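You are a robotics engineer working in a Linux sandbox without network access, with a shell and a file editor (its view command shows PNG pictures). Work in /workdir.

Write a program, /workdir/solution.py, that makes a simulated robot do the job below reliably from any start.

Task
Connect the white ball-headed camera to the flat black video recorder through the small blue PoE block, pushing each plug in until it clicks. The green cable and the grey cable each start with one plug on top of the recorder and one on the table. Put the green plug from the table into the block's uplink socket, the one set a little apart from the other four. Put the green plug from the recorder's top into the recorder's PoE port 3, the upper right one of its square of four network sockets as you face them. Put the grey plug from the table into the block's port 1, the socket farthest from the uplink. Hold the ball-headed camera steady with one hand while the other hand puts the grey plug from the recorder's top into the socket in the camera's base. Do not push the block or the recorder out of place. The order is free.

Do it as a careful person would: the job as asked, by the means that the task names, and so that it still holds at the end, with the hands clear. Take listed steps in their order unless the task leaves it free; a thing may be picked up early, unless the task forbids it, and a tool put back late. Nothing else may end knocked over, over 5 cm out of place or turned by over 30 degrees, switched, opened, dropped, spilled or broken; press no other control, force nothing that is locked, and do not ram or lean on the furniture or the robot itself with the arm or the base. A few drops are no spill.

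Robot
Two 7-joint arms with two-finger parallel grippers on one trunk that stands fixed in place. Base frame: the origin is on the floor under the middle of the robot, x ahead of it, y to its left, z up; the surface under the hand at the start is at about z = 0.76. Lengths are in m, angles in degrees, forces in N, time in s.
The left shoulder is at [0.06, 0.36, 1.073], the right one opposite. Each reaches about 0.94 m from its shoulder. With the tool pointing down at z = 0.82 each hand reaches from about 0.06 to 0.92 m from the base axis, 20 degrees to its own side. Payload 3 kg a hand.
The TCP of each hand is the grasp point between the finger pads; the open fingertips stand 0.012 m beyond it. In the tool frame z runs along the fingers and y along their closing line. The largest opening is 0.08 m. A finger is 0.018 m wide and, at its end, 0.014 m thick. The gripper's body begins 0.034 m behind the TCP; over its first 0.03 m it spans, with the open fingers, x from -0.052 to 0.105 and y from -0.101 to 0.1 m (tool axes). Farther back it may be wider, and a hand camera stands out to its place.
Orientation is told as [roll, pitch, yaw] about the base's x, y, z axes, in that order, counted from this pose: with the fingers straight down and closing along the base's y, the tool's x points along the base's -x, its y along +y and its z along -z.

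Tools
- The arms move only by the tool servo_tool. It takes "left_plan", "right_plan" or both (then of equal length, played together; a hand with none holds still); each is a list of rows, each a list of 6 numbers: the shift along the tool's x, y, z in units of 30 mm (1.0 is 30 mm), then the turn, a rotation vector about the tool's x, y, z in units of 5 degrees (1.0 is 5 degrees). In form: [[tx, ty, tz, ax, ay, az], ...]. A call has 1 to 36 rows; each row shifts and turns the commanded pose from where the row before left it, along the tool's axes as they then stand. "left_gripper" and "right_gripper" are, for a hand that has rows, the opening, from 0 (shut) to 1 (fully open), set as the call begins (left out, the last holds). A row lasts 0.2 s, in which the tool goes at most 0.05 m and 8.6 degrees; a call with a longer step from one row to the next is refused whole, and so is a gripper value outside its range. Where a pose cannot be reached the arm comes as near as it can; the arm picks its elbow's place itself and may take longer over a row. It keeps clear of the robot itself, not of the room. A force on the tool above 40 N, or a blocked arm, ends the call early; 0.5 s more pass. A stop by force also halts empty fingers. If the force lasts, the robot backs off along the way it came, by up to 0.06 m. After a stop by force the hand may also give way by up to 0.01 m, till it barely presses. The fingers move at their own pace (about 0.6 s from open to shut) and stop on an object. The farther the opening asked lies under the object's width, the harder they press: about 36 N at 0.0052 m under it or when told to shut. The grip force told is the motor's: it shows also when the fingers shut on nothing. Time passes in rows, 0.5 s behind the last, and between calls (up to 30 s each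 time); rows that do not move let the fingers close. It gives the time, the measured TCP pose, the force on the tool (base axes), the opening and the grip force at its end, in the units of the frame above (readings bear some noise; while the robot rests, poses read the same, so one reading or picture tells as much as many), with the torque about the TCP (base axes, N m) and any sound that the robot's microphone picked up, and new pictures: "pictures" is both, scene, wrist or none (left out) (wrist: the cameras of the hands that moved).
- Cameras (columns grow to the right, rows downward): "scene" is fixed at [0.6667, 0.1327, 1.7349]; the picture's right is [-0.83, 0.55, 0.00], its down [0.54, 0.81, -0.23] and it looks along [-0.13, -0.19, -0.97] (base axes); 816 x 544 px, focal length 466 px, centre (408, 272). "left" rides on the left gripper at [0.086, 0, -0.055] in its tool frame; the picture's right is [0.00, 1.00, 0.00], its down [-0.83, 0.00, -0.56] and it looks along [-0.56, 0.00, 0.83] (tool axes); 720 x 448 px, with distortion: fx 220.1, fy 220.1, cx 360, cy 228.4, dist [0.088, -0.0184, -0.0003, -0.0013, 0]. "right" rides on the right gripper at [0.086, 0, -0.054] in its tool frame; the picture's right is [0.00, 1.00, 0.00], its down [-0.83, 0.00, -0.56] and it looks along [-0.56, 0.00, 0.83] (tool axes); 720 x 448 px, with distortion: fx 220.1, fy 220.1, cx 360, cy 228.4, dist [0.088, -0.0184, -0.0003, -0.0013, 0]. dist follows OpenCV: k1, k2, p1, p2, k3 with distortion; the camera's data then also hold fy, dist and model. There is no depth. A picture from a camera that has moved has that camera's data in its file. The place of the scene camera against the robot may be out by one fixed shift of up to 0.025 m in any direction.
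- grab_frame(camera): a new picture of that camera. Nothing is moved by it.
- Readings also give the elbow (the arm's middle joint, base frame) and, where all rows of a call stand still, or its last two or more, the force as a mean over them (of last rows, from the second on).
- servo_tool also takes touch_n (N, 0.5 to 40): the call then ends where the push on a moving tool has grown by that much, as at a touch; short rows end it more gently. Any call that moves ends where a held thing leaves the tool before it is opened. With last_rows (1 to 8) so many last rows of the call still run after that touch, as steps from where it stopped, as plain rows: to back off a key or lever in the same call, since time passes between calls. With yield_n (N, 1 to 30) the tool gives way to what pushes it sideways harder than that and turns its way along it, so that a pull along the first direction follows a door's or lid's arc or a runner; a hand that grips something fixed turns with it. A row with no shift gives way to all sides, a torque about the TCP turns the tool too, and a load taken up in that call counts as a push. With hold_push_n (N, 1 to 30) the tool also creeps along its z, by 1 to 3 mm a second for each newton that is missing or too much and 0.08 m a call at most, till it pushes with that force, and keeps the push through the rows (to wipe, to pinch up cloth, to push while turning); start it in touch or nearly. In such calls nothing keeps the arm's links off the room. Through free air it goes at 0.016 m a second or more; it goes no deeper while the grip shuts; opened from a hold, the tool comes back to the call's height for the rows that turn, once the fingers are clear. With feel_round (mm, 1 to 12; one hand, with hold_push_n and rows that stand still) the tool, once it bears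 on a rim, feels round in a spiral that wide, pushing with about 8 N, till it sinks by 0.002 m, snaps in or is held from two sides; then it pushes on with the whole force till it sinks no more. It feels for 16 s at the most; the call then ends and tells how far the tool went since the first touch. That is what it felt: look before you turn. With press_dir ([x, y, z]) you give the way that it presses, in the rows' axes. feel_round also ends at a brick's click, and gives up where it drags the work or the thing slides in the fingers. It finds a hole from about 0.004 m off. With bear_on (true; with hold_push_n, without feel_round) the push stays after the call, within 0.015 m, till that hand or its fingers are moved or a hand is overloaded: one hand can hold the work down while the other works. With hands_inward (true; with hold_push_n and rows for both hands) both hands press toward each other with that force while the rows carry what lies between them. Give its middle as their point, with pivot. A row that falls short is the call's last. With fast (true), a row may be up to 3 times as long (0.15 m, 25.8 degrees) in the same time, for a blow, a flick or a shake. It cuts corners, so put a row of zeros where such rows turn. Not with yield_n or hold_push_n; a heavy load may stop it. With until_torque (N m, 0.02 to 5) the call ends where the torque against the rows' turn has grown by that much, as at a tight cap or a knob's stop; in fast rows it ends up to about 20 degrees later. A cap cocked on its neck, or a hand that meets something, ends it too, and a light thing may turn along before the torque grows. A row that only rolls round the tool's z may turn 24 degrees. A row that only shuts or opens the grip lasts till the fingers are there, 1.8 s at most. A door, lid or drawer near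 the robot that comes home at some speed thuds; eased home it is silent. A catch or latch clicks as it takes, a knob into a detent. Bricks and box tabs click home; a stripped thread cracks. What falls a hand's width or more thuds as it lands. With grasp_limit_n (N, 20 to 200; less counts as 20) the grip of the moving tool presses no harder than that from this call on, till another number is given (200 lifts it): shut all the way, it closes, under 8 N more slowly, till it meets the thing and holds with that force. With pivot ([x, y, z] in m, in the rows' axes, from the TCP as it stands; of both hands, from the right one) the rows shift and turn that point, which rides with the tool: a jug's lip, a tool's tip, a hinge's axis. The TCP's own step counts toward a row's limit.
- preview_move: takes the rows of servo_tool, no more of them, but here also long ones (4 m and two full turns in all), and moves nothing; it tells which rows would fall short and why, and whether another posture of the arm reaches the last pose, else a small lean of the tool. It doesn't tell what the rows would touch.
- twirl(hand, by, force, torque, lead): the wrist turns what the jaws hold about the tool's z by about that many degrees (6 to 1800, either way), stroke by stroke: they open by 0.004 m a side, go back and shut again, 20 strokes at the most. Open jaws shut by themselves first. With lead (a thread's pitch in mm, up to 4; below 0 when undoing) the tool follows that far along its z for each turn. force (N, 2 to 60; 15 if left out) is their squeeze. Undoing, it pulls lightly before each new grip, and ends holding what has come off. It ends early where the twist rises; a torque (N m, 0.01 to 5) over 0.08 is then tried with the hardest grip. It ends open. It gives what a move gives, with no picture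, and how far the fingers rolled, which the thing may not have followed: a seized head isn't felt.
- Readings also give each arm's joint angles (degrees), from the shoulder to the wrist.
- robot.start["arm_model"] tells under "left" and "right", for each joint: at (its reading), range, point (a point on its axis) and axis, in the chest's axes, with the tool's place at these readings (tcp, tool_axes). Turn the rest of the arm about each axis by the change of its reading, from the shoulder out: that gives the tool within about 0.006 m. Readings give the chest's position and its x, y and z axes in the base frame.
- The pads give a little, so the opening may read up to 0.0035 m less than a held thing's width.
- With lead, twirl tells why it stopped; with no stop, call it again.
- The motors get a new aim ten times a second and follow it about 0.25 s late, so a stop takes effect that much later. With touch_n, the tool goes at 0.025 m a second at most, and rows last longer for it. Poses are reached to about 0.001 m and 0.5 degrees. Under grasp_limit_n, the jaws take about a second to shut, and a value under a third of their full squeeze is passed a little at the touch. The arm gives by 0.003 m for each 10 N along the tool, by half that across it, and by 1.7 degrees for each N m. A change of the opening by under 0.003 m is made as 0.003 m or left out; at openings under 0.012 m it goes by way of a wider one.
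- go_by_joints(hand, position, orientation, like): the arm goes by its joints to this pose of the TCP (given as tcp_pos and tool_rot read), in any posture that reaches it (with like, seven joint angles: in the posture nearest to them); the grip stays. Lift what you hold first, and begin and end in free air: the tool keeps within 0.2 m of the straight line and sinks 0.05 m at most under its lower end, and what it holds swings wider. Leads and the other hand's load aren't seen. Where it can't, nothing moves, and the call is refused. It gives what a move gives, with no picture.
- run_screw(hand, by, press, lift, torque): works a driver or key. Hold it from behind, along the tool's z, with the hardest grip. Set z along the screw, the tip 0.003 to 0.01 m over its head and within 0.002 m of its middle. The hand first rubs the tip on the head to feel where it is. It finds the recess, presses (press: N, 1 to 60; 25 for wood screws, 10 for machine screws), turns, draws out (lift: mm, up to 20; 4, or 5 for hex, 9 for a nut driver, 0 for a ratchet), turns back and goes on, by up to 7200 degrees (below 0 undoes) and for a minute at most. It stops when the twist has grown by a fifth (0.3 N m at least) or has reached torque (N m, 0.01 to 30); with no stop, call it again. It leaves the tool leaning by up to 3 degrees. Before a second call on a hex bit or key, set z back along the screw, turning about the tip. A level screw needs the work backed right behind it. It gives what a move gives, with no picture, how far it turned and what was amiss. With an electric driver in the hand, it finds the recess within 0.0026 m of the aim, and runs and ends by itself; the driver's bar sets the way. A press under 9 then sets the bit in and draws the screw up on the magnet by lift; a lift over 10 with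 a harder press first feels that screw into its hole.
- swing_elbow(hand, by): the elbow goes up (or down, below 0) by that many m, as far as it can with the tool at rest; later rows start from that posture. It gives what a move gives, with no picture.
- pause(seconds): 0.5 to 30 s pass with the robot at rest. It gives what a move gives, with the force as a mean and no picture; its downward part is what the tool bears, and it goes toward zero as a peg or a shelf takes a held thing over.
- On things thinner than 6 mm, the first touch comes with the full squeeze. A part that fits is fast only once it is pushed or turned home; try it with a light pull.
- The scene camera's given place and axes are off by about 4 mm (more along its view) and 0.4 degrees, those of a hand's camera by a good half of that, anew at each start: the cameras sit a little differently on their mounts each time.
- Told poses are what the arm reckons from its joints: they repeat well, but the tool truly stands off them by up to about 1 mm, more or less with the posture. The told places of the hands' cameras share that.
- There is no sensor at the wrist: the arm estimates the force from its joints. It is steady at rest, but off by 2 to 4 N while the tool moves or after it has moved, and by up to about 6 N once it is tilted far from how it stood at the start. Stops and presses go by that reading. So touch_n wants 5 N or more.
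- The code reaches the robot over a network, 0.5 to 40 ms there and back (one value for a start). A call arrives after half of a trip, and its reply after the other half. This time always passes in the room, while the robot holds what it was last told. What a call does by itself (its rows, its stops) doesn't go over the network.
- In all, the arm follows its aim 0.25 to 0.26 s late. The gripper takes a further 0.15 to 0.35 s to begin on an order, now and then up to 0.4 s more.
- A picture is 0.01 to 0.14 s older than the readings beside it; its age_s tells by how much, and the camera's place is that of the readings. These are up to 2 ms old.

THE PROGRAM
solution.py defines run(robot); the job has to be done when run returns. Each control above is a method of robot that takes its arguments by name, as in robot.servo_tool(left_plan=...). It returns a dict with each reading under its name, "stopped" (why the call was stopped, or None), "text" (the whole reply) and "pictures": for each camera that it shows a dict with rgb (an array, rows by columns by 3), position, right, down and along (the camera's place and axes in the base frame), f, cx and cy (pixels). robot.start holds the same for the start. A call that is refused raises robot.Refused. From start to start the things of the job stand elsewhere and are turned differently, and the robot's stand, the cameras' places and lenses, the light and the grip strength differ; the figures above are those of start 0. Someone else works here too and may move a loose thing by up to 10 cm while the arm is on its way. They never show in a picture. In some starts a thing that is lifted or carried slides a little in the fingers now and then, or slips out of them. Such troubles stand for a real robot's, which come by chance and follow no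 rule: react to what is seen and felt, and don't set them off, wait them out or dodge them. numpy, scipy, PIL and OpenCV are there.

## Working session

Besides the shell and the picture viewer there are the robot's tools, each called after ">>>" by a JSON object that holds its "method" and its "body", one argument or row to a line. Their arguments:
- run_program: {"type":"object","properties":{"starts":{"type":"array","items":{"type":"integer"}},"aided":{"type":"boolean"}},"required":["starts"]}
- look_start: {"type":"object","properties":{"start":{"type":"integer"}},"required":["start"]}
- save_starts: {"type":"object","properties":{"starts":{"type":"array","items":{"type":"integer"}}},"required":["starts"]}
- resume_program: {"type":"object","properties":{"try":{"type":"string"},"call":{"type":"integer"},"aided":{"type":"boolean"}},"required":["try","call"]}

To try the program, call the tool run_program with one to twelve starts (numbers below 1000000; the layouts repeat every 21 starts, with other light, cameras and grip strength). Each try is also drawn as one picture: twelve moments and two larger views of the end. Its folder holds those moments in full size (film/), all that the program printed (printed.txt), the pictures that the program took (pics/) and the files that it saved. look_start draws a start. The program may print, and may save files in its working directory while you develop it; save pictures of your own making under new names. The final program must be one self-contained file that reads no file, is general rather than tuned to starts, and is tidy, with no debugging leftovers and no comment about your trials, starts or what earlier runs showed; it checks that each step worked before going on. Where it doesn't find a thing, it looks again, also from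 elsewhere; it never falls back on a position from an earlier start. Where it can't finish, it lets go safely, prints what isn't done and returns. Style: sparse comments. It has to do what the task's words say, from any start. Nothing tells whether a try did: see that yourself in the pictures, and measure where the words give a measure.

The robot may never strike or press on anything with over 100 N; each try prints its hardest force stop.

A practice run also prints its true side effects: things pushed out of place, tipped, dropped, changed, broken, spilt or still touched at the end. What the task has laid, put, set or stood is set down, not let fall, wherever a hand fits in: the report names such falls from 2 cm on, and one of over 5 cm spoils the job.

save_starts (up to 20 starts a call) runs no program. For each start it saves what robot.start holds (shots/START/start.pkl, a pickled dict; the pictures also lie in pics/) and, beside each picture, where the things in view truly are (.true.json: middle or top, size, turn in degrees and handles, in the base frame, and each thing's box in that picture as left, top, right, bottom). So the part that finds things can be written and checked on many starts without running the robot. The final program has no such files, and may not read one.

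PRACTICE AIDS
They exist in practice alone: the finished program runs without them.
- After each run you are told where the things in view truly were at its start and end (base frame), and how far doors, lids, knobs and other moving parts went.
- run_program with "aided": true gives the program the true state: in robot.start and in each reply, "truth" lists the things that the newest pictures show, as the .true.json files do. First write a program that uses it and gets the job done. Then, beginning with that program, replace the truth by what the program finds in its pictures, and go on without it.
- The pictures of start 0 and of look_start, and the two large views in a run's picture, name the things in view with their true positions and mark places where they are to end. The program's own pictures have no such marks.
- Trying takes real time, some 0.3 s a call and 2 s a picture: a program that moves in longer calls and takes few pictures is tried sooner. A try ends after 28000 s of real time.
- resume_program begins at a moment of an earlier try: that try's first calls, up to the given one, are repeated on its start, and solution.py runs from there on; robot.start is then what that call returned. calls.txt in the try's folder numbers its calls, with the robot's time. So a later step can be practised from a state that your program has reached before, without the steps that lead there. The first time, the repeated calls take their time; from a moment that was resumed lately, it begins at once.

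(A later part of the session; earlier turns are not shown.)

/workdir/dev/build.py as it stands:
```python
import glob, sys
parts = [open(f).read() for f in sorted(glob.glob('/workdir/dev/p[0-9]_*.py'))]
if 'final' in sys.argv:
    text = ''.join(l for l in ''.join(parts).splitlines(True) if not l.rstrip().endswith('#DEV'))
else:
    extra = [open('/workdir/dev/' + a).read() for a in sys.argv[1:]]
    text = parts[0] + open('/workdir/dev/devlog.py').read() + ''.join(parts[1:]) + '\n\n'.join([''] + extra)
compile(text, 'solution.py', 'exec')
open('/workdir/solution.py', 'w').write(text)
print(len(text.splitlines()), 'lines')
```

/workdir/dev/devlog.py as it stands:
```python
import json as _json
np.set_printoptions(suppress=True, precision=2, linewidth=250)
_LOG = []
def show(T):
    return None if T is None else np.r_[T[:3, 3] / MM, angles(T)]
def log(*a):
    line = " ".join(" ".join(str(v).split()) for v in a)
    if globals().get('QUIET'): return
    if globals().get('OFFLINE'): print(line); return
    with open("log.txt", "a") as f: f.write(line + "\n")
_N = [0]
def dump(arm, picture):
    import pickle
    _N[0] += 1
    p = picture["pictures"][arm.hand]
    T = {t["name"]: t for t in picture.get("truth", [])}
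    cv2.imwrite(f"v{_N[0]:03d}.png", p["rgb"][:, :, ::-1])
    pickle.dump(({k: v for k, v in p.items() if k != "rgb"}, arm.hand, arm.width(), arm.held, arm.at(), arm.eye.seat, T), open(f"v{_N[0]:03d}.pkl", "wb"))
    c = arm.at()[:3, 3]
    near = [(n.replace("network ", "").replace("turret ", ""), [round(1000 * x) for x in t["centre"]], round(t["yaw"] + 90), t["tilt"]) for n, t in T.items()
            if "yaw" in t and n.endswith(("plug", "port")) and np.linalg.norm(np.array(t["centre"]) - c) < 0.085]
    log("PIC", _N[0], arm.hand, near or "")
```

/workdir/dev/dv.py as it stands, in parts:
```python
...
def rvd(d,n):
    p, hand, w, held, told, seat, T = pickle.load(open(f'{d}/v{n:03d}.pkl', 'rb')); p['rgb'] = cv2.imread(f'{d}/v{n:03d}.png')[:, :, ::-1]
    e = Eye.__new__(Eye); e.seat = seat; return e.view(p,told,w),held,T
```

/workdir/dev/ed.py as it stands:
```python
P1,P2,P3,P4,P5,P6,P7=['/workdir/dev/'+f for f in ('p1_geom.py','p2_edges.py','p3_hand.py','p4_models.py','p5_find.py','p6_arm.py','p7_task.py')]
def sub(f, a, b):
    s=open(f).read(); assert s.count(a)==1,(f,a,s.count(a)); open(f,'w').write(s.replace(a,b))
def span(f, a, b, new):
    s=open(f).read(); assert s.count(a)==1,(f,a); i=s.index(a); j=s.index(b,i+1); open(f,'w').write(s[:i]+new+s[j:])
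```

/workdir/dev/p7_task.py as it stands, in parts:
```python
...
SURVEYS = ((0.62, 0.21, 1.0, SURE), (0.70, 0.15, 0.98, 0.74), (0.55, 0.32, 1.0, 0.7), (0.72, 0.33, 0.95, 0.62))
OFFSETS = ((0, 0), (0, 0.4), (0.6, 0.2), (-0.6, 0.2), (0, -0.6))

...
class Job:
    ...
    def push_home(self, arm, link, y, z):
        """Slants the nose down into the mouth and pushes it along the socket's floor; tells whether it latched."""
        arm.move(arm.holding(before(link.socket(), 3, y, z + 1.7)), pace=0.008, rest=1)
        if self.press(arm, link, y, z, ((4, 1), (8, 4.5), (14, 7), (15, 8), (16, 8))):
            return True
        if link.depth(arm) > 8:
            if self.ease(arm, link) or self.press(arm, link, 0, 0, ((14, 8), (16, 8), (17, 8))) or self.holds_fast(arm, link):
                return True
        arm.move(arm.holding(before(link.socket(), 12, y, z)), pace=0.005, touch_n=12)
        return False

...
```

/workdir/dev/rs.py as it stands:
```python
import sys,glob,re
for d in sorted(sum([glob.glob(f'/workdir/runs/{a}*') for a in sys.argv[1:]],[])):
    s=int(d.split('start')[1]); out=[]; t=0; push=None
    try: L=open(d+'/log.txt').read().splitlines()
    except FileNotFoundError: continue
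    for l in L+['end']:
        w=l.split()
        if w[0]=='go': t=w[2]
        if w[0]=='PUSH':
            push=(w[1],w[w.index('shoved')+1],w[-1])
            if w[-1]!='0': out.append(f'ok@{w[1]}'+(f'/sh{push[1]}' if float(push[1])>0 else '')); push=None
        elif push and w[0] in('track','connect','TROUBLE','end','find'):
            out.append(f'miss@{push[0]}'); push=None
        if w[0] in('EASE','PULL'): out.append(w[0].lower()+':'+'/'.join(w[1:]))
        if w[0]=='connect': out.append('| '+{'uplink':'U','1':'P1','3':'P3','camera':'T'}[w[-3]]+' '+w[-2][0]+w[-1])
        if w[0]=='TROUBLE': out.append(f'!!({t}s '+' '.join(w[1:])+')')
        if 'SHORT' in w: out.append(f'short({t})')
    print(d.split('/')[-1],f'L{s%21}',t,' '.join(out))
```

```bash
cd /workdir; python3 - <<'E'
exec(open('/workdir/dev/ed.py').read())
sub(P7,"((4, 1), (8, 4.5),","((4, 1.5), (8, 4.5),")
sub(P7,"OFFSETS = ((0, 0), (0, 0.4), (0.6, 0.2), (-0.6, 0.2), (0, -0.6))","OFFSETS = ((0, 0), (0, 0.3), (0, 0), (0.5, 0.2), (-0.5, 0.2), (0, -0.5))")
E
awk '/^connect.*port 3/{p=1} /^connect.*camera/{p=0} p' runs/027_start85/log.txt | grep -E "^(PUSH|track|find rec|PIC.*third)" | cut -c1-170; grep -B3 TROUBLE runs/027_start79/log.txt | cut -c1-250
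```

```text
PIC 30 right [('first green plug', [594, -345, 827], 35, 90), ('third poe port', [625, -294, 791], 35, 90)]
PIC 31 right [('first green plug', [565, -304, 827], 35, 90), ('third poe port', [625, -294, 791], 35, 90)]
track recorder [ 617.33 -299.35 791.03 35.05 0.08 0.14] 0.83 2
PIC 32 right [('first green plug', [589, -319, 791], 35, 90), ('third poe port', [625, -294, 791], 35, 90)]
track recorder [ 617.07 -299.56 791.32 35.12 0.11 0.14] 0.85 3
PUSH 4 nose [ 1.21 -0.8 -1.13] reached 1.2 lag 2.8 shoved 0.0 F [-5.81 -0.44 0.81] 0
PIC 33 right [('first green plug', [595, -346, 828], 35, 90), ('third poe port', [627, -290, 791], 34, 90)]
PIC 34 right [('first green plug', [566, -305, 828], 35, 90), ('third poe port', [627, -290, 791], 34, 90)]
track recorder [ 619.15 -295.76 791.29 34.21 0. 0.04] 0.71 2
PIC 35 right [('first green plug', [591, -315, 792], 34, 90), ('third poe port', [627, -290, 791], 34, 90)]
track recorder [ 619.37 -295.37 791.02 34.34 -0.01 0.06] 0.77 3
PUSH 4 nose [ 3.78 -0.3 -1.15] reached 3.8 lag 0.2 shoved 0.0 F [-0.29 1.53 -0.2 ] 0
PUSH 8 nose [ 7.42 -0.48 -1.15] reached 7.4 lag 0.6 shoved 0.0 F [-0.49 0.7 -1.1 ] 0
PUSH 14 nose [13.58 -0.28 -1.35] reached 13.6 lag 0.4 shoved 0.0 F [ 1.12 3.59 -3.8 ] 1
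find recorder [ 807.98 -321.44 758.83 34.47 0. -0. ] 0.7
held [ 0.03 -0.12 0.94 -0.04 -0.56 -0. ] nose [ 0.03 -0.13 0.72] 0.82 1.0
grip 4 -10.5 4.4 -4.3
go left 77.3 [773.87 297.73 821.29 0.2 14.46 -0. ] err [-0.47 0.17 0.21] 0.3 F [0.8 0.2 1.1] 0.0 32.9 stopped in row 10 (left hand): the held thing left the tool; the commanded pose is now the measured one  SHORT ['stopped in row 10 (left hand): the 
TROUBLE the plug slipped out of the fingers
--
held [ 0.02 0.08 0.48 0.02 -0.64 0. ] nose [0.02 0.09 0.22] 0.67 0.88
grip 15 -5.7 4.2 -4.4
go right 162.5 [495.5 18.95 818.54 -0.36 20.74 0.2 ] err [ 160.4 -192.85 49.76] 0.6 F [ 1.7 -1.3 1.3] 0.0 33.0 stopped in row 6 (right hand): the held thing left the tool; the commanded pose is now the measured one  SHORT ['stopped in row 6 (right ha
TROUBLE the plug slipped out of the fingers
--
held [ 0.04 0.02 1.04 0.01 -3. 0. ] nose [ 0.01 0.03 -0.14] 0.65 0.91
grip 15 -7.7 3.8 -5.0
go right 249.2 [495.01 19.19 818.15 -0.05 22.7 -0. ] err [ 171.89 -198.69 49.55] 2.8 F [ 2.7 -0.9 1.6] 0.0 33.3 stopped in row 5 (right hand): the held thing left the tool; the commanded pose is now the measured one  SHORT ['stopped in row 5 (right h
TROUBLE the plug slipped out of the fingers
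```

```bash
cd /workdir; sed -n '/^PIC 32 /,/^PIC 33 /p' runs/027_start85/log.txt | cut -c1-200; python3 - <<'E'
exec(open('/workdir/dev/dv.py').read())
for n in (30,31,32,33,34):
    v,h,T=rvd('/workdir/runs/027_start85',n); print(n,T.get('video recorder',{}).get('centre'),T.get('video recorder',{}).get('yaw'),T.get('third poe port',{}).get('centre'))
E
```

```text
PIC 32 right [('first green plug', [589, -319, 791], 35, 90), ('third poe port', [625, -294, 791], 35, 90)]
held [-0. 0.07 0.06 0.03 0.06 -0. ] nose [-0. 0.09 0.09] 0.81 0.94
track recorder [ 617.07 -299.56 791.32 35.12 0.11 0.14] 0.85 3
centre [ 0.23 -0.09] 0.75
grip 4 -5.1 4.9 -2.6
go right 150.5 [ 591.19 -317.42 802.34 34.96 9.17 0.14] err [-0.29 -0.18 -0.04] 0.2 F [-0.3 -0.8 -0.4] 0.0125 36.5    
go right 152.2 [ 596.92 -313.39 800.65 34.96 9.17 0.14] err [-1.82 -2.21 0.15] 0.3 F [-4.5 -3.7 0.8] 0.0125 35.7    
PUSH 4 nose [ 1.21 -0.8 -1.13] reached 1.2 lag 2.8 shoved 0.0 F [-5.81 -0.44 0.81] 0
go right 154.0 [ 583.83 -322.59 800.62 34.96 9.17 0.14] err [ 0.17 -0.11 -0.12] 0.1 F [ 1.4 2.2 -0.9] 0.0125 35.8    
go right 155.9 [ 590.03 -348.91 838.54 34.96 9.17 0.14] err [ 0.07 -0.19 -0.24] 0.1 F [ 1. 2.6 -1.4] 0.0124 35.9    
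PIC 33 right [('first green plug', [595, -346, 828], 35, 90), ('third poe port', [627, -290, 791], 34, 90)]
30 [0.804, -0.326, 0.783] -55.0 [0.625, -0.294, 0.791]
31 [0.804, -0.326, 0.783] -55.0 [0.625, -0.294, 0.791]
32 [0.804, -0.326, 0.783] -55.0 [0.625, -0.294, 0.791]
33 [0.805, -0.325, 0.783] -56.0 [0.627, -0.29, 0.791]
34 [0.805, -0.325, 0.783] -56.0 [0.627, -0.29, 0.791]
```

```bash
cd /workdir; python3 dev/build.py; cp dev/p*.py dev/bak/
```

```text
1231 lines
```

>>> {"method": "run_program", "body": {
  "starts": [75,88,96,109,92,89],
  "aided": true
}}

```text
start 75: the program ran to its end; ended at 328 s after 169 calls; force stops 0; side effects: none; picture: runs/028_start75/film.png
truly, at the start (base frame, m): second green network plug middle [0.82, 0.18, 0.765], turned -90.0 degrees; poe block uplink port middle [0.943, 0.209, 0.774], turned -90.0 degrees; first green network plug middle [0.792, -0.306, 0.813], turned -55.0 degrees; third poe port middle [0.725, -0.244, 0.791], turned -55.0 degrees; second grey network plug middle [0.79, 0.29, 0.765], turned -90.0 degrees; first poe block port middle [0.943, 0.299, 0.774], turned -90.0 degrees; turret camera middle [0.71, 0.02, 0.776], turned -90.0 degrees; first grey network plug middle [0.77, -0.18, 0.812], turned -90.0 degrees; turret camera network port middle [0.666, 0.02, 0.771], turned -90.0 degrees; first grey network plug latch middle [0.783, -0.18, 0.816], turned to -0.0 degrees (shut 0.0, open 8.0); first green network plug latch middle [0.802, -0.298, 0.818], turned to -0.0 degrees (shut 0.0, open 8.0); turret camera head middle [0.717, 0.02, 0.817], turned to -0.0 degrees (shut 0.0, open 60.0); green network cable middle [0.859, -0.128, 0.79]; grey network cable middle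 [0.72, 0.0, 0.768]; video recorder middle [0.904, -0.276, 0.783], turned -55.0 degrees; alarm input terminal block middle [0.843, -0.443, 0.791], turned -55.0 degrees
truly, at the end (base frame, m): second green network plug middle [0.926, 0.208, 0.773], turned -90.0 degrees; poe block uplink port middle [0.944, 0.209, 0.774], turned -90.0 degrees; first green network plug middle [0.71, -0.254, 0.79], turned -55.0 degrees; second grey network plug middle [0.926, 0.298, 0.773], turned -90.0 degrees; first poe block port middle [0.944, 0.299, 0.774], turned -90.0 degrees; turret camera middle [0.71, 0.019, 0.776], turned -90.0 degrees; first grey network plug middle [0.648, 0.019, 0.77], turned -90.0 degrees; turret camera network port middle [0.666, 0.019, 0.771], turned -90.0 degrees; recorder poe power plug middle [0.6, 0.41, 0.765], turned 180.0 degrees; first left outlet switch middle [0.636, 0.54, 0.801], turned to 12.0 degrees (shut -12.0, open 12.0); recorder poe adapter lead middle [0.629, 0.367, 0.765]; recorder poe adapter middle [0.68, 0.524, 0.809], turned -90.0 degrees; camera adapter lead middle [0.688, 0.371, 0.771]; camera power plug middle [0.77, 0.39, 0.765], turned 180.0 degrees; second left outlet switch middle [0.776, 0.54, 0.801], turned to 12.0 degrees (shut -12.0, open 12.0); camera lead splitter middle [0.455, -0.76, 0.765], turned -90.0 degrees
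truly, parts that move: first grey network plug latch turns from 0 (shut) to 8 (open) degrees: -0 at the start, -0 to -0 on the way, -0 at the end; first green network plug latch turns from 0 (shut) to 8 (open) degrees: -0 at the start, -0 to -0 on the way, -0 at the end; turret camera head turns from 0 (shut) to 60 (open) degrees: -0 at the start, -0.1 to -0 on the way, -0.1 at the end; second grey network plug latch turns from 0 (shut) to 8 (open) degrees: -0 at the start, -0 to 0.9 on the way, -0 at the end; second green network plug latch turns from 0 (shut) to 8 (open) degrees: -0 at the start, -0 to -0 on the way, -0 at the end; first blue network plug latch turns from 0 (shut) to 8 (open) degrees: -0 at the start, -0 to -0 on the way, -0 at the end; second blue network plug latch turns from 0 (shut) to 8 (open) degrees: -0 at the start, -0 to -0 on the way, -0 at the end; first left outlet switch turns from -12 (shut) to 12 (open) degrees: 12 at the start, 12 to 12 on the way, 12 at the end
Trouble with the grey plug from the table in the block's port 1: the plug slipped out of the fingers.
Trouble with the grey plug from the table in the block's port 1: the plug sits badly in the fingers.

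start 88: the program ran to its end; ended at 236 s after 123 calls; force stops 0; side effects: none; picture: runs/028_start88/film.png
truly, at the start (base frame, m): second green network plug middle [0.82, 0.18, 0.765], turned -90.0 degrees; poe block uplink port middle [0.943, 0.209, 0.774], turned -90.0 degrees; first green network plug middle [0.792, -0.306, 0.813], turned -55.0 degrees; third poe port middle [0.725, -0.244, 0.791], turned -55.0 degrees; second grey network plug middle [0.79, 0.29, 0.765], turned -90.0 degrees; first poe block port middle [0.943, 0.299, 0.774], turned -90.0 degrees; turret camera middle [0.71, 0.02, 0.776], turned -90.0 degrees; first grey network plug middle [0.77, -0.18, 0.812], turned -90.0 degrees; turret camera network port middle [0.666, 0.02, 0.771], turned -90.0 degrees; recorder poe adapter lead middle [0.641, 0.367, 0.765]; first grey network plug latch middle [0.783, -0.18, 0.816], turned to -0.0 degrees (shut 0.0, open 8.0); camera adapter lead middle [0.69, 0.373, 0.771]; recorder poe power plug middle [0.6, 0.41, 0.765], turned 180.0 degrees; first green network plug latch middle [0.802, -0.298, 0.818], turned to -0.0 degrees (shut 0.0, open 8.0); turret camera head middle [0.717, 0.02, 0.817], turned to -0.0 degrees (shut 0.0, open 60.0); second grey network plug latch middle [0.804, 0.29, 0.77], turned to -0.0 degrees (shut 0.0, open 8.0)
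truly, at the end (base frame, m): second green network plug middle [0.926, 0.209, 0.773], turned -90.0 degrees; first green network plug middle [0.71, -0.254, 0.79], turned -55.0 degrees; third poe port middle [0.725, -0.244, 0.791], turned -55.0 degrees; second grey network plug middle [0.926, 0.299, 0.773], turned -90.0 degrees; first poe block port middle [0.943, 0.299, 0.774], turned -90.0 degrees; turret camera middle [0.71, 0.02, 0.776], turned -90.0 degrees; first grey network plug middle [0.648, 0.02, 0.77], turned -90.0 degrees; turret camera network port middle [0.666, 0.02, 0.771], turned -90.0 degrees; recorder poe power plug middle [0.6, 0.41, 0.765], turned 180.0 degrees; first left outlet switch middle [0.636, 0.54, 0.801], turned to 12.0 degrees (shut -12.0, open 12.0); recorder poe adapter lead middle [0.641, 0.367, 0.765]; recorder poe adapter middle [0.68, 0.524, 0.809], turned -90.0 degrees; camera adapter lead middle [0.69, 0.373, 0.771]; camera power plug middle [0.77, 0.39, 0.765], turned 180.0 degrees; second left outlet switch middle [0.776, 0.54, 0.801], turned to 12.0 degrees (shut -12.0, open 12.0); camera lead splitter middle [0.455, -0.76, 0.765], turned -90.0 degrees
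truly, parts that move: first grey network plug latch turns from 0 (shut) to 8 (open) degrees: -0 at the start, -0 to -0 on the way, -0 at the end; first green network plug latch turns from 0 (shut) to 8 (open) degrees: -0 at the start, -0 to -0 on the way, -0 at the end; turret camera head turns from 0 (shut) to 60 (open) degrees: -0 at the start, -0.2 to -0 on the way, -0.2 at the end; second grey network plug latch turns from 0 (shut) to 8 (open) degrees: -0 at the start, -0 to -0 on the way, -0 at the end; second green network plug latch turns from 0 (shut) to 8 (open) degrees: -0 at the start, -0 to -0 on the way, -0 at the end; first blue network plug latch turns from 0 (shut) to 8 (open) degrees: -0 at the start, -0 to -0 on the way, -0 at the end; second blue network plug latch turns from 0 (shut) to 8 (open) degrees: -0 at the start, -0 to -0 on the way, -0 at the end; first left outlet switch turns from -12 (shut) to 12 (open) degrees: 12 at the start, 12 to 12 on the way, 12 at the end

start 96: the program ran to its end; ended at 242 s after 125 calls; force stops 0; side effects: none; picture: runs/028_start96/film.png
truly, at the start (base frame, m): second green network plug middle [0.82, 0.18, 0.765], turned -90.0 degrees; poe block uplink port middle [0.943, 0.209, 0.774], turned -90.0 degrees; first green network plug middle [0.792, -0.306, 0.813], turned -55.0 degrees; second grey network plug middle [0.79, 0.29, 0.765], turned -90.0 degrees; first poe block port middle [0.943, 0.299, 0.774], turned -90.0 degrees; turret camera middle [0.71, 0.02, 0.776], turned -90.0 degrees; first grey network plug middle [0.77, -0.18, 0.812], turned -90.0 degrees; turret camera network port middle [0.666, 0.02, 0.771], turned -90.0 degrees; turret camera head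 middle [0.717, 0.02, 0.817], turned to -0.0 degrees (shut 0.0, open 60.0); recorder poe adapter lead middle [0.641, 0.368, 0.765]; recorder poe power plug middle [0.6, 0.41, 0.765], turned 180.0 degrees; camera adapter lead middle [0.69, 0.373, 0.771]; grey network cable middle [0.72, 0.0, 0.768]
truly, at the end (base frame, m): second green network plug middle [0.927, 0.21, 0.773], turned -91.0 degrees; first green network plug middle [0.711, -0.254, 0.79], turned -55.0 degrees; third poe port middle [0.725, -0.244, 0.791], turned -55.0 degrees; second grey network plug middle [0.928, 0.3, 0.773], turned -91.0 degrees; first poe block port middle [0.946, 0.299, 0.774], turned -91.0 degrees; turret camera middle [0.71, 0.02, 0.776], turned -90.0 degrees; first grey network plug middle [0.648, 0.02, 0.77], turned -90.0 degrees; turret camera network port middle [0.666, 0.02, 0.771], turned -90.0 degrees; recorder poe power plug middle [0.6, 0.41, 0.765], turned 180.0 degrees; first left outlet switch middle [0.636, 0.54, 0.801], turned to 12.0 degrees (shut -12.0, open 12.0); recorder poe adapter lead middle [0.641, 0.368, 0.765]; recorder poe adapter middle [0.68, 0.524, 0.809], turned -90.0 degrees; camera adapter lead middle [0.69, 0.373, 0.771]; camera power plug middle [0.77, 0.39, 0.765], turned 180.0 degrees; second left outlet switch middle [0.776, 0.54, 0.801], turned to 12.0 degrees (shut -12.0, open 12.0); camera lead splitter middle [0.455, -0.76, 0.765], turned -90.0 degrees
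truly, parts that move: turret camera head turns from 0 (shut) to 60 (open) degrees: -0 at the start, -0 to -0 on the way, -0 at the end; first left outlet switch turns from -12 (shut) to 12 (open) degrees: 12 at the start, 12 to 12 on the way, 12 at the end; first grey network plug latch turns from 0 (shut) to 8 (open) degrees: -0 at the start, -0 to -0 on the way, -0 at the end; first green network plug latch turns from 0 (shut) to 8 (open) degrees: -0 at the start, -0 to -0 on the way, -0 at the end; second grey network plug latch turns from 0 (shut) to 8 (open) degrees: -0 at the start, -0 to -0 on the way, -0 at the end; second green network plug latch turns from 0 (shut) to 8 (open) degrees: -0 at the start, -0 to 2.6 on the way, -0 at the end; first blue network plug latch turns from 0 (shut) to 8 (open) degrees: -0 at the start, -0 to -0 on the way, -0 at the end; second blue network plug latch turns from 0 (shut) to 8 (open) degrees: -0 at the start, -0 to -0 on the way, -0 at the end

start 109: the program ran to its end; ended at 289 s after 147 calls; force stops 0; side effects: none; picture: runs/028_start109/film.png
truly, at the start (base frame, m): second green network plug middle [0.82, 0.18, 0.765], turned -90.0 degrees; poe block uplink port middle [0.943, 0.209, 0.774], turned -90.0 degrees; first green network plug middle [0.792, -0.306, 0.813], turned -55.0 degrees; third poe port middle [0.725, -0.244, 0.791], turned -55.0 degrees; second grey network plug middle [0.79, 0.29, 0.765], turned -90.0 degrees; first poe block port middle [0.943, 0.299, 0.774], turned -90.0 degrees; turret camera middle [0.71, 0.02, 0.776], turned -90.0 degrees; first grey network plug middle [0.77, -0.18, 0.812], turned -90.0 degrees; turret camera network port middle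 [0.666, 0.02, 0.771], turned -90.0 degrees; recorder poe adapter lead middle [0.641, 0.367, 0.765]; camera adapter lead middle [0.69, 0.373, 0.771]; second grey network plug latch middle [0.804, 0.29, 0.77], turned to -0.0 degrees (shut 0.0, open 8.0); recorder poe power plug middle [0.6, 0.41, 0.765], turned 180.0 degrees; turret camera head middle [0.717, 0.02, 0.817], turned to -0.0 degrees (shut 0.0, open 60.0); camera power plug middle [0.77, 0.39, 0.765], turned 180.0 degrees; recorder poe adapter middle [0.68, 0.524, 0.809], turned -90.0 degrees
truly, at the end (base frame, m): second green network plug middle [0.926, 0.209, 0.773], turned -90.0 degrees; poe block uplink port middle [0.943, 0.209, 0.774], turned -90.0 degrees; first green network plug middle [0.71, -0.254, 0.79], turned -55.0 degrees; second grey network plug middle [0.926, 0.299, 0.773], turned -90.0 degrees; first poe block port middle [0.944, 0.299, 0.774], turned -90.0 degrees; turret camera middle [0.71, 0.02, 0.776], turned -90.0 degrees; first grey network plug middle [0.648, 0.02, 0.77], turned -90.0 degrees; turret camera network port middle [0.666, 0.02, 0.771], turned -90.0 degrees; recorder poe power plug middle [0.6, 0.41, 0.765], turned 180.0 degrees; first left outlet switch middle [0.636, 0.54, 0.801], turned to 12.0 degrees (shut -12.0, open 12.0); recorder poe adapter lead middle [0.641, 0.367, 0.765]; recorder poe adapter middle [0.68, 0.524, 0.809], turned -90.0 degrees; camera adapter lead middle [0.69, 0.373, 0.771]; camera power plug middle [0.77, 0.39, 0.765], turned 180.0 degrees; second left outlet switch middle [0.776, 0.54, 0.801], turned to 12.0 degrees (shut -12.0, open 12.0); camera lead splitter middle [0.455, -0.76, 0.765], turned -90.0 degrees
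truly, parts that move: second grey network plug latch turns from 0 (shut) to 8 (open) degrees: -0 at the start, -0 to -0 on the way, -0 at the end; turret camera head turns from 0 (shut) to 60 (open) degrees: -0 at the start, -0.1 to -0 on the way, -0.1 at the end; first grey network plug latch turns from 0 (shut) to 8 (open) degrees: -0 at the start, -0 to -0 on the way, -0 at the end; first green network plug latch turns from 0 (shut) to 8 (open) degrees: -0 at the start, -0 to -0 on the way, -0 at the end; second green network plug latch turns from 0 (shut) to 8 (open) degrees: -0 at the start, -0 to -0 on the way, -0 at the end; first blue network plug latch turns from 0 (shut) to 8 (open) degrees: -0 at the start, -0 to -0 on the way, -0 at the end; second blue network plug latch turns from 0 (shut) to 8 (open) degrees: -0 at the start, -0 to -0 on the way, -0 at the end; first left outlet switch turns from -12 (shut) to 12 (open) degrees: 12 at the start, 12 to 12 on the way, 12 at the end
Trouble with the green plug from the table in the block's uplink: the plug is not to be made out in the fingers.

start 92: the program ran to its end; ended at 232 s after 121 calls; force stops 0; side effects: none; picture: runs/028_start92/film.png
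truly, at the start (base frame, m): second green network plug middle [0.72, 0.13, 0.765], turned -90.0 degrees; poe block uplink port middle [0.843, 0.159, 0.774], turned -90.0 degrees; first green network plug middle [0.692, -0.356, 0.813], turned -55.0 degrees; second grey network plug middle [0.69, 0.24, 0.765], turned -90.0 degrees; first poe block port middle [0.843, 0.249, 0.774], turned -90.0 degrees; turret camera middle [0.625, -0.01, 0.776], turned -163.0 degrees; first grey network plug middle [0.67, -0.23, 0.812], turned -90.0 degrees; turret camera network port middle [0.612, 0.033, 0.771], turned -163.0 degrees; first grey network plug latch middle [0.683, -0.23, 0.816], turned to -0.0 degrees (shut 0.0, open 8.0); first green network plug latch middle [0.702, -0.348, 0.819], turned to -0.0 degrees (shut 0.0, open 8.0); grey network cable middle [0.556, -0.192, 0.769]; green network cable middle [0.762, -0.181, 0.789]; turret camera head middle [0.627, -0.017, 0.817], turned to -0.0 degrees (shut 0.0, open 60.0); video recorder middle [0.804, -0.326, 0.783], turned -55.0 degrees; second grey network plug latch middle [0.704, 0.24, 0.77], turned to -0.0 degrees (shut 0.0, open 8.0); camera adapter lead middle [0.582, 0.327, 0.771]
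truly, at the end (base frame, m): second green network plug middle [0.827, 0.158, 0.773], turned -90.0 degrees; poe block uplink port middle [0.845, 0.158, 0.774], turned -90.0 degrees; first green network plug middle [0.61, -0.304, 0.79], turned -55.0 degrees; third poe port middle [0.625, -0.294, 0.791], turned -55.0 degrees; second grey network plug middle [0.827, 0.248, 0.773], turned -90.0 degrees; turret camera middle [0.624, -0.01, 0.776], turned -163.0 degrees; first grey network plug middle [0.606, 0.049, 0.77], turned -163.0 degrees; turret camera network port middle [0.611, 0.032, 0.771], turned -163.0 degrees; first left outlet switch middle [0.536, 0.49, 0.801], turned to 12.0 degrees (shut -12.0, open 12.0); recorder poe adapter middle [0.58, 0.474, 0.809], turned -90.0 degrees; recorder poe power plug middle [0.5, 0.36, 0.765], turned 180.0 degrees; recorder poe adapter lead middle [0.541, 0.317, 0.765]; camera adapter lead middle [0.582, 0.327, 0.771]; second left outlet switch middle [0.676, 0.49, 0.801], turned to 12.0 degrees (shut -12.0, open 12.0); camera power plug middle [0.67, 0.34, 0.765], turned 180.0 degrees; camera adapter middle [0.72, 0.478, 0.805], turned -90.0 degrees
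truly, parts that move: first grey network plug latch turns from 0 (shut) to 8 (open) degrees: -0 at the start, -0 to -0 on the way, -0 at the end; first green network plug latch turns from 0 (shut) to 8 (open) degrees: -0 at the start, -0 to -0 on the way, -0 at the end; turret camera head turns from 0 (shut) to 60 (open) degrees: -0 at the start, -0.3 to -0 on the way, -0.3 at the end; second grey network plug latch turns from 0 (shut) to 8 (open) degrees: -0 at the start, -0 to -0 on the way, -0 at the end; second green network plug latch turns from 0 (shut) to 8 (open) degrees: -0 at the start, -0 to -0 on the way, -0 at the end; first blue network plug latch turns from 0 (shut) to 8 (open) degrees: -0 at the start, -0 to -0 on the way, -0 at the end; second blue network plug latch turns from 0 (shut) to 8 (open) degrees: -0 at the start, -0 to -0 on the way, -0 at the end; second left outlet switch turns from -12 (shut) to 12 (open) degrees: 12 at the start, 12 to 12 on the way, 12 at the end

start 89: the program ran to its end; ended at 267 s after 146 calls; force stops 0; side effects: none; picture: runs/028_start89/film.png
truly, at the start (base frame, m): second green network plug middle [0.77, 0.23, 0.765], turned -90.0 degrees; poe block uplink port middle [0.893, 0.259, 0.774], turned -90.0 degrees; first green network plug middle [0.741, -0.256, 0.813], turned -55.0 degrees; third poe port middle [0.675, -0.194, 0.791], turned -55.0 degrees; second grey network plug middle [0.741, 0.34, 0.765], turned -90.0 degrees; first poe block port middle [0.893, 0.349, 0.774], turned -90.0 degrees; turret camera middle [0.671, 0.086, 0.776], turned -103.0 degrees; first grey network plug middle [0.72, -0.13, 0.812], turned -90.0 degrees; turret camera network port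 middle [0.628, 0.096, 0.771], turned -103.0 degrees; first green network plug latch middle [0.752, -0.248, 0.819], turned to -0.0 degrees (shut 0.0, open 8.0); first grey network plug latch middle [0.734, -0.13, 0.816], turned to -0.0 degrees (shut 0.0, open 8.0); grey network cable middle [0.611, -0.099, 0.772]; recorder poe adapter lead middle [0.591, 0.417, 0.765]; recorder poe power plug middle [0.55, 0.46, 0.765], turned 180.0 degrees; camera adapter lead middle [0.638, 0.427, 0.771]; green network cable middle [0.812, -0.081, 0.789]
truly, at the end (base frame, m): second green network plug middle [0.876, 0.259, 0.773], turned -90.0 degrees; poe block uplink port middle [0.893, 0.259, 0.774], turned -90.0 degrees; first green network plug middle [0.66, -0.204, 0.79], turned -55.0 degrees; third poe port middle [0.675, -0.194, 0.791], turned -55.0 degrees; second grey network plug middle [0.876, 0.349, 0.773], turned -90.0 degrees; first poe block port middle [0.893, 0.349, 0.774], turned -90.0 degrees; turret camera middle [0.672, 0.085, 0.776], turned -103.0 degrees; first grey network plug middle [0.612, 0.099, 0.77], turned -103.0 degrees; recorder poe power plug middle [0.55, 0.46, 0.765], turned 180.0 degrees; recorder poe adapter lead middle [0.591, 0.417, 0.765]; camera adapter lead middle [0.638, 0.427, 0.771]; camera power plug middle [0.72, 0.44, 0.765], turned 180.0 degrees; camera lead splitter middle [0.405, -0.71, 0.765], turned -90.0 degrees; camera power lead middle [0.398, -0.731, 0.766]; camera network lead middle [0.37, -0.73, 0.771]; alarm input terminal block middle [0.793, -0.393, 0.791], turned -55.0 degrees
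truly, parts that move: first green network plug latch turns from 0 (shut) to 8 (open) degrees: -0 at the start, -0 to 3.6 on the way, -0 at the end; first grey network plug latch turns from 0 (shut) to 8 (open) degrees: -0 at the start, -0 to 4.7 on the way, -0 at the end; turret camera head turns from 0 (shut) to 60 (open) degrees: -0 at the start, -0.8 to 0.5 on the way, -0.1 at the end; second grey network plug latch turns from 0 (shut) to 8 (open) degrees: -0 at the start, -0 to -0 on the way, -0 at the end; second green network plug latch turns from 0 (shut) to 8 (open) degrees: -0 at the start, -0 to -0 on the way, -0 at the end; first blue network plug latch turns from 0 (shut) to 8 (open) degrees: -0 at the start, -0 to -0 on the way, -0 at the end; second blue network plug latch turns from 0 (shut) to 8 (open) degrees: -0 at the start, -0 to -0 on the way, -0 at the end; first left outlet switch turns from -12 (shut) to 12 (open) degrees: 12 at the start, 12 to 12 on the way, 12 at the end
```

```bash
cd /workdir; ls; ls runs | tail -15; wc -l dev/p*.py solution.py; python3 dev/rs.py 028 | cut -c1-400
```

```text
dev
pics
runs
shots
solution.py
start0
view
027_start75
027_start76
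027_start77
027_start78
027_start79
027_start84
027_start85
027_start86
027_start88
028_start109
028_start75
028_start88
028_start89
028_start92
028_start96
    86 dev/p1_geom.py
   179 dev/p2_edges.py
    43 dev/p3_hand.py
   157 dev/p4_models.py
   211 dev/p5_find.py
   154 dev/p6_arm.py
   377 dev/p7_task.py
  1231 solution.py
  2438 total
028_start109 L4 288.6 | U l29 !!(33.2s the plug is not to be made out in the fingers) | P1 l26 ok@14/sh1.1 | P3 r14 ok@14 | T r20 ok@14 | U l29 ok@14
028_start75 L12 328.4 | U l29 ok@14 | P1 l25 short(78.3) !!(78.3s the plug slipped out of the fingers) | P3 r14 ok@14 | T r20 ok@14 | P1 l25 !!(253.9s the plug sits badly in the fingers) short(259.2) | P1 l25 ok@15
028_start88 L4 236.2 | U l29 ok@14/sh0.8 | P1 l25 ok@14 | P3 r14 ok@14 | T r20 ok@14
028_start89 L5 267.3 | U l14 ok@14 | P1 l14 ok@14/sh0.4 | P3 r14 ok@15 | T r20 miss@8 miss@8 ok@16
028_start92 L8 232.2 | U l14 ok@14/sh0.7 | P1 l14 ok@14/sh0.4 | P3 r14 ok@14 | T l21 ok@14
028_start96 L12 241.5 | U l29 ok@15/sh1.5 | P1 l26 ok@14/sh1.3 | P3 r14 ok@14 | T r20 ok@14
```

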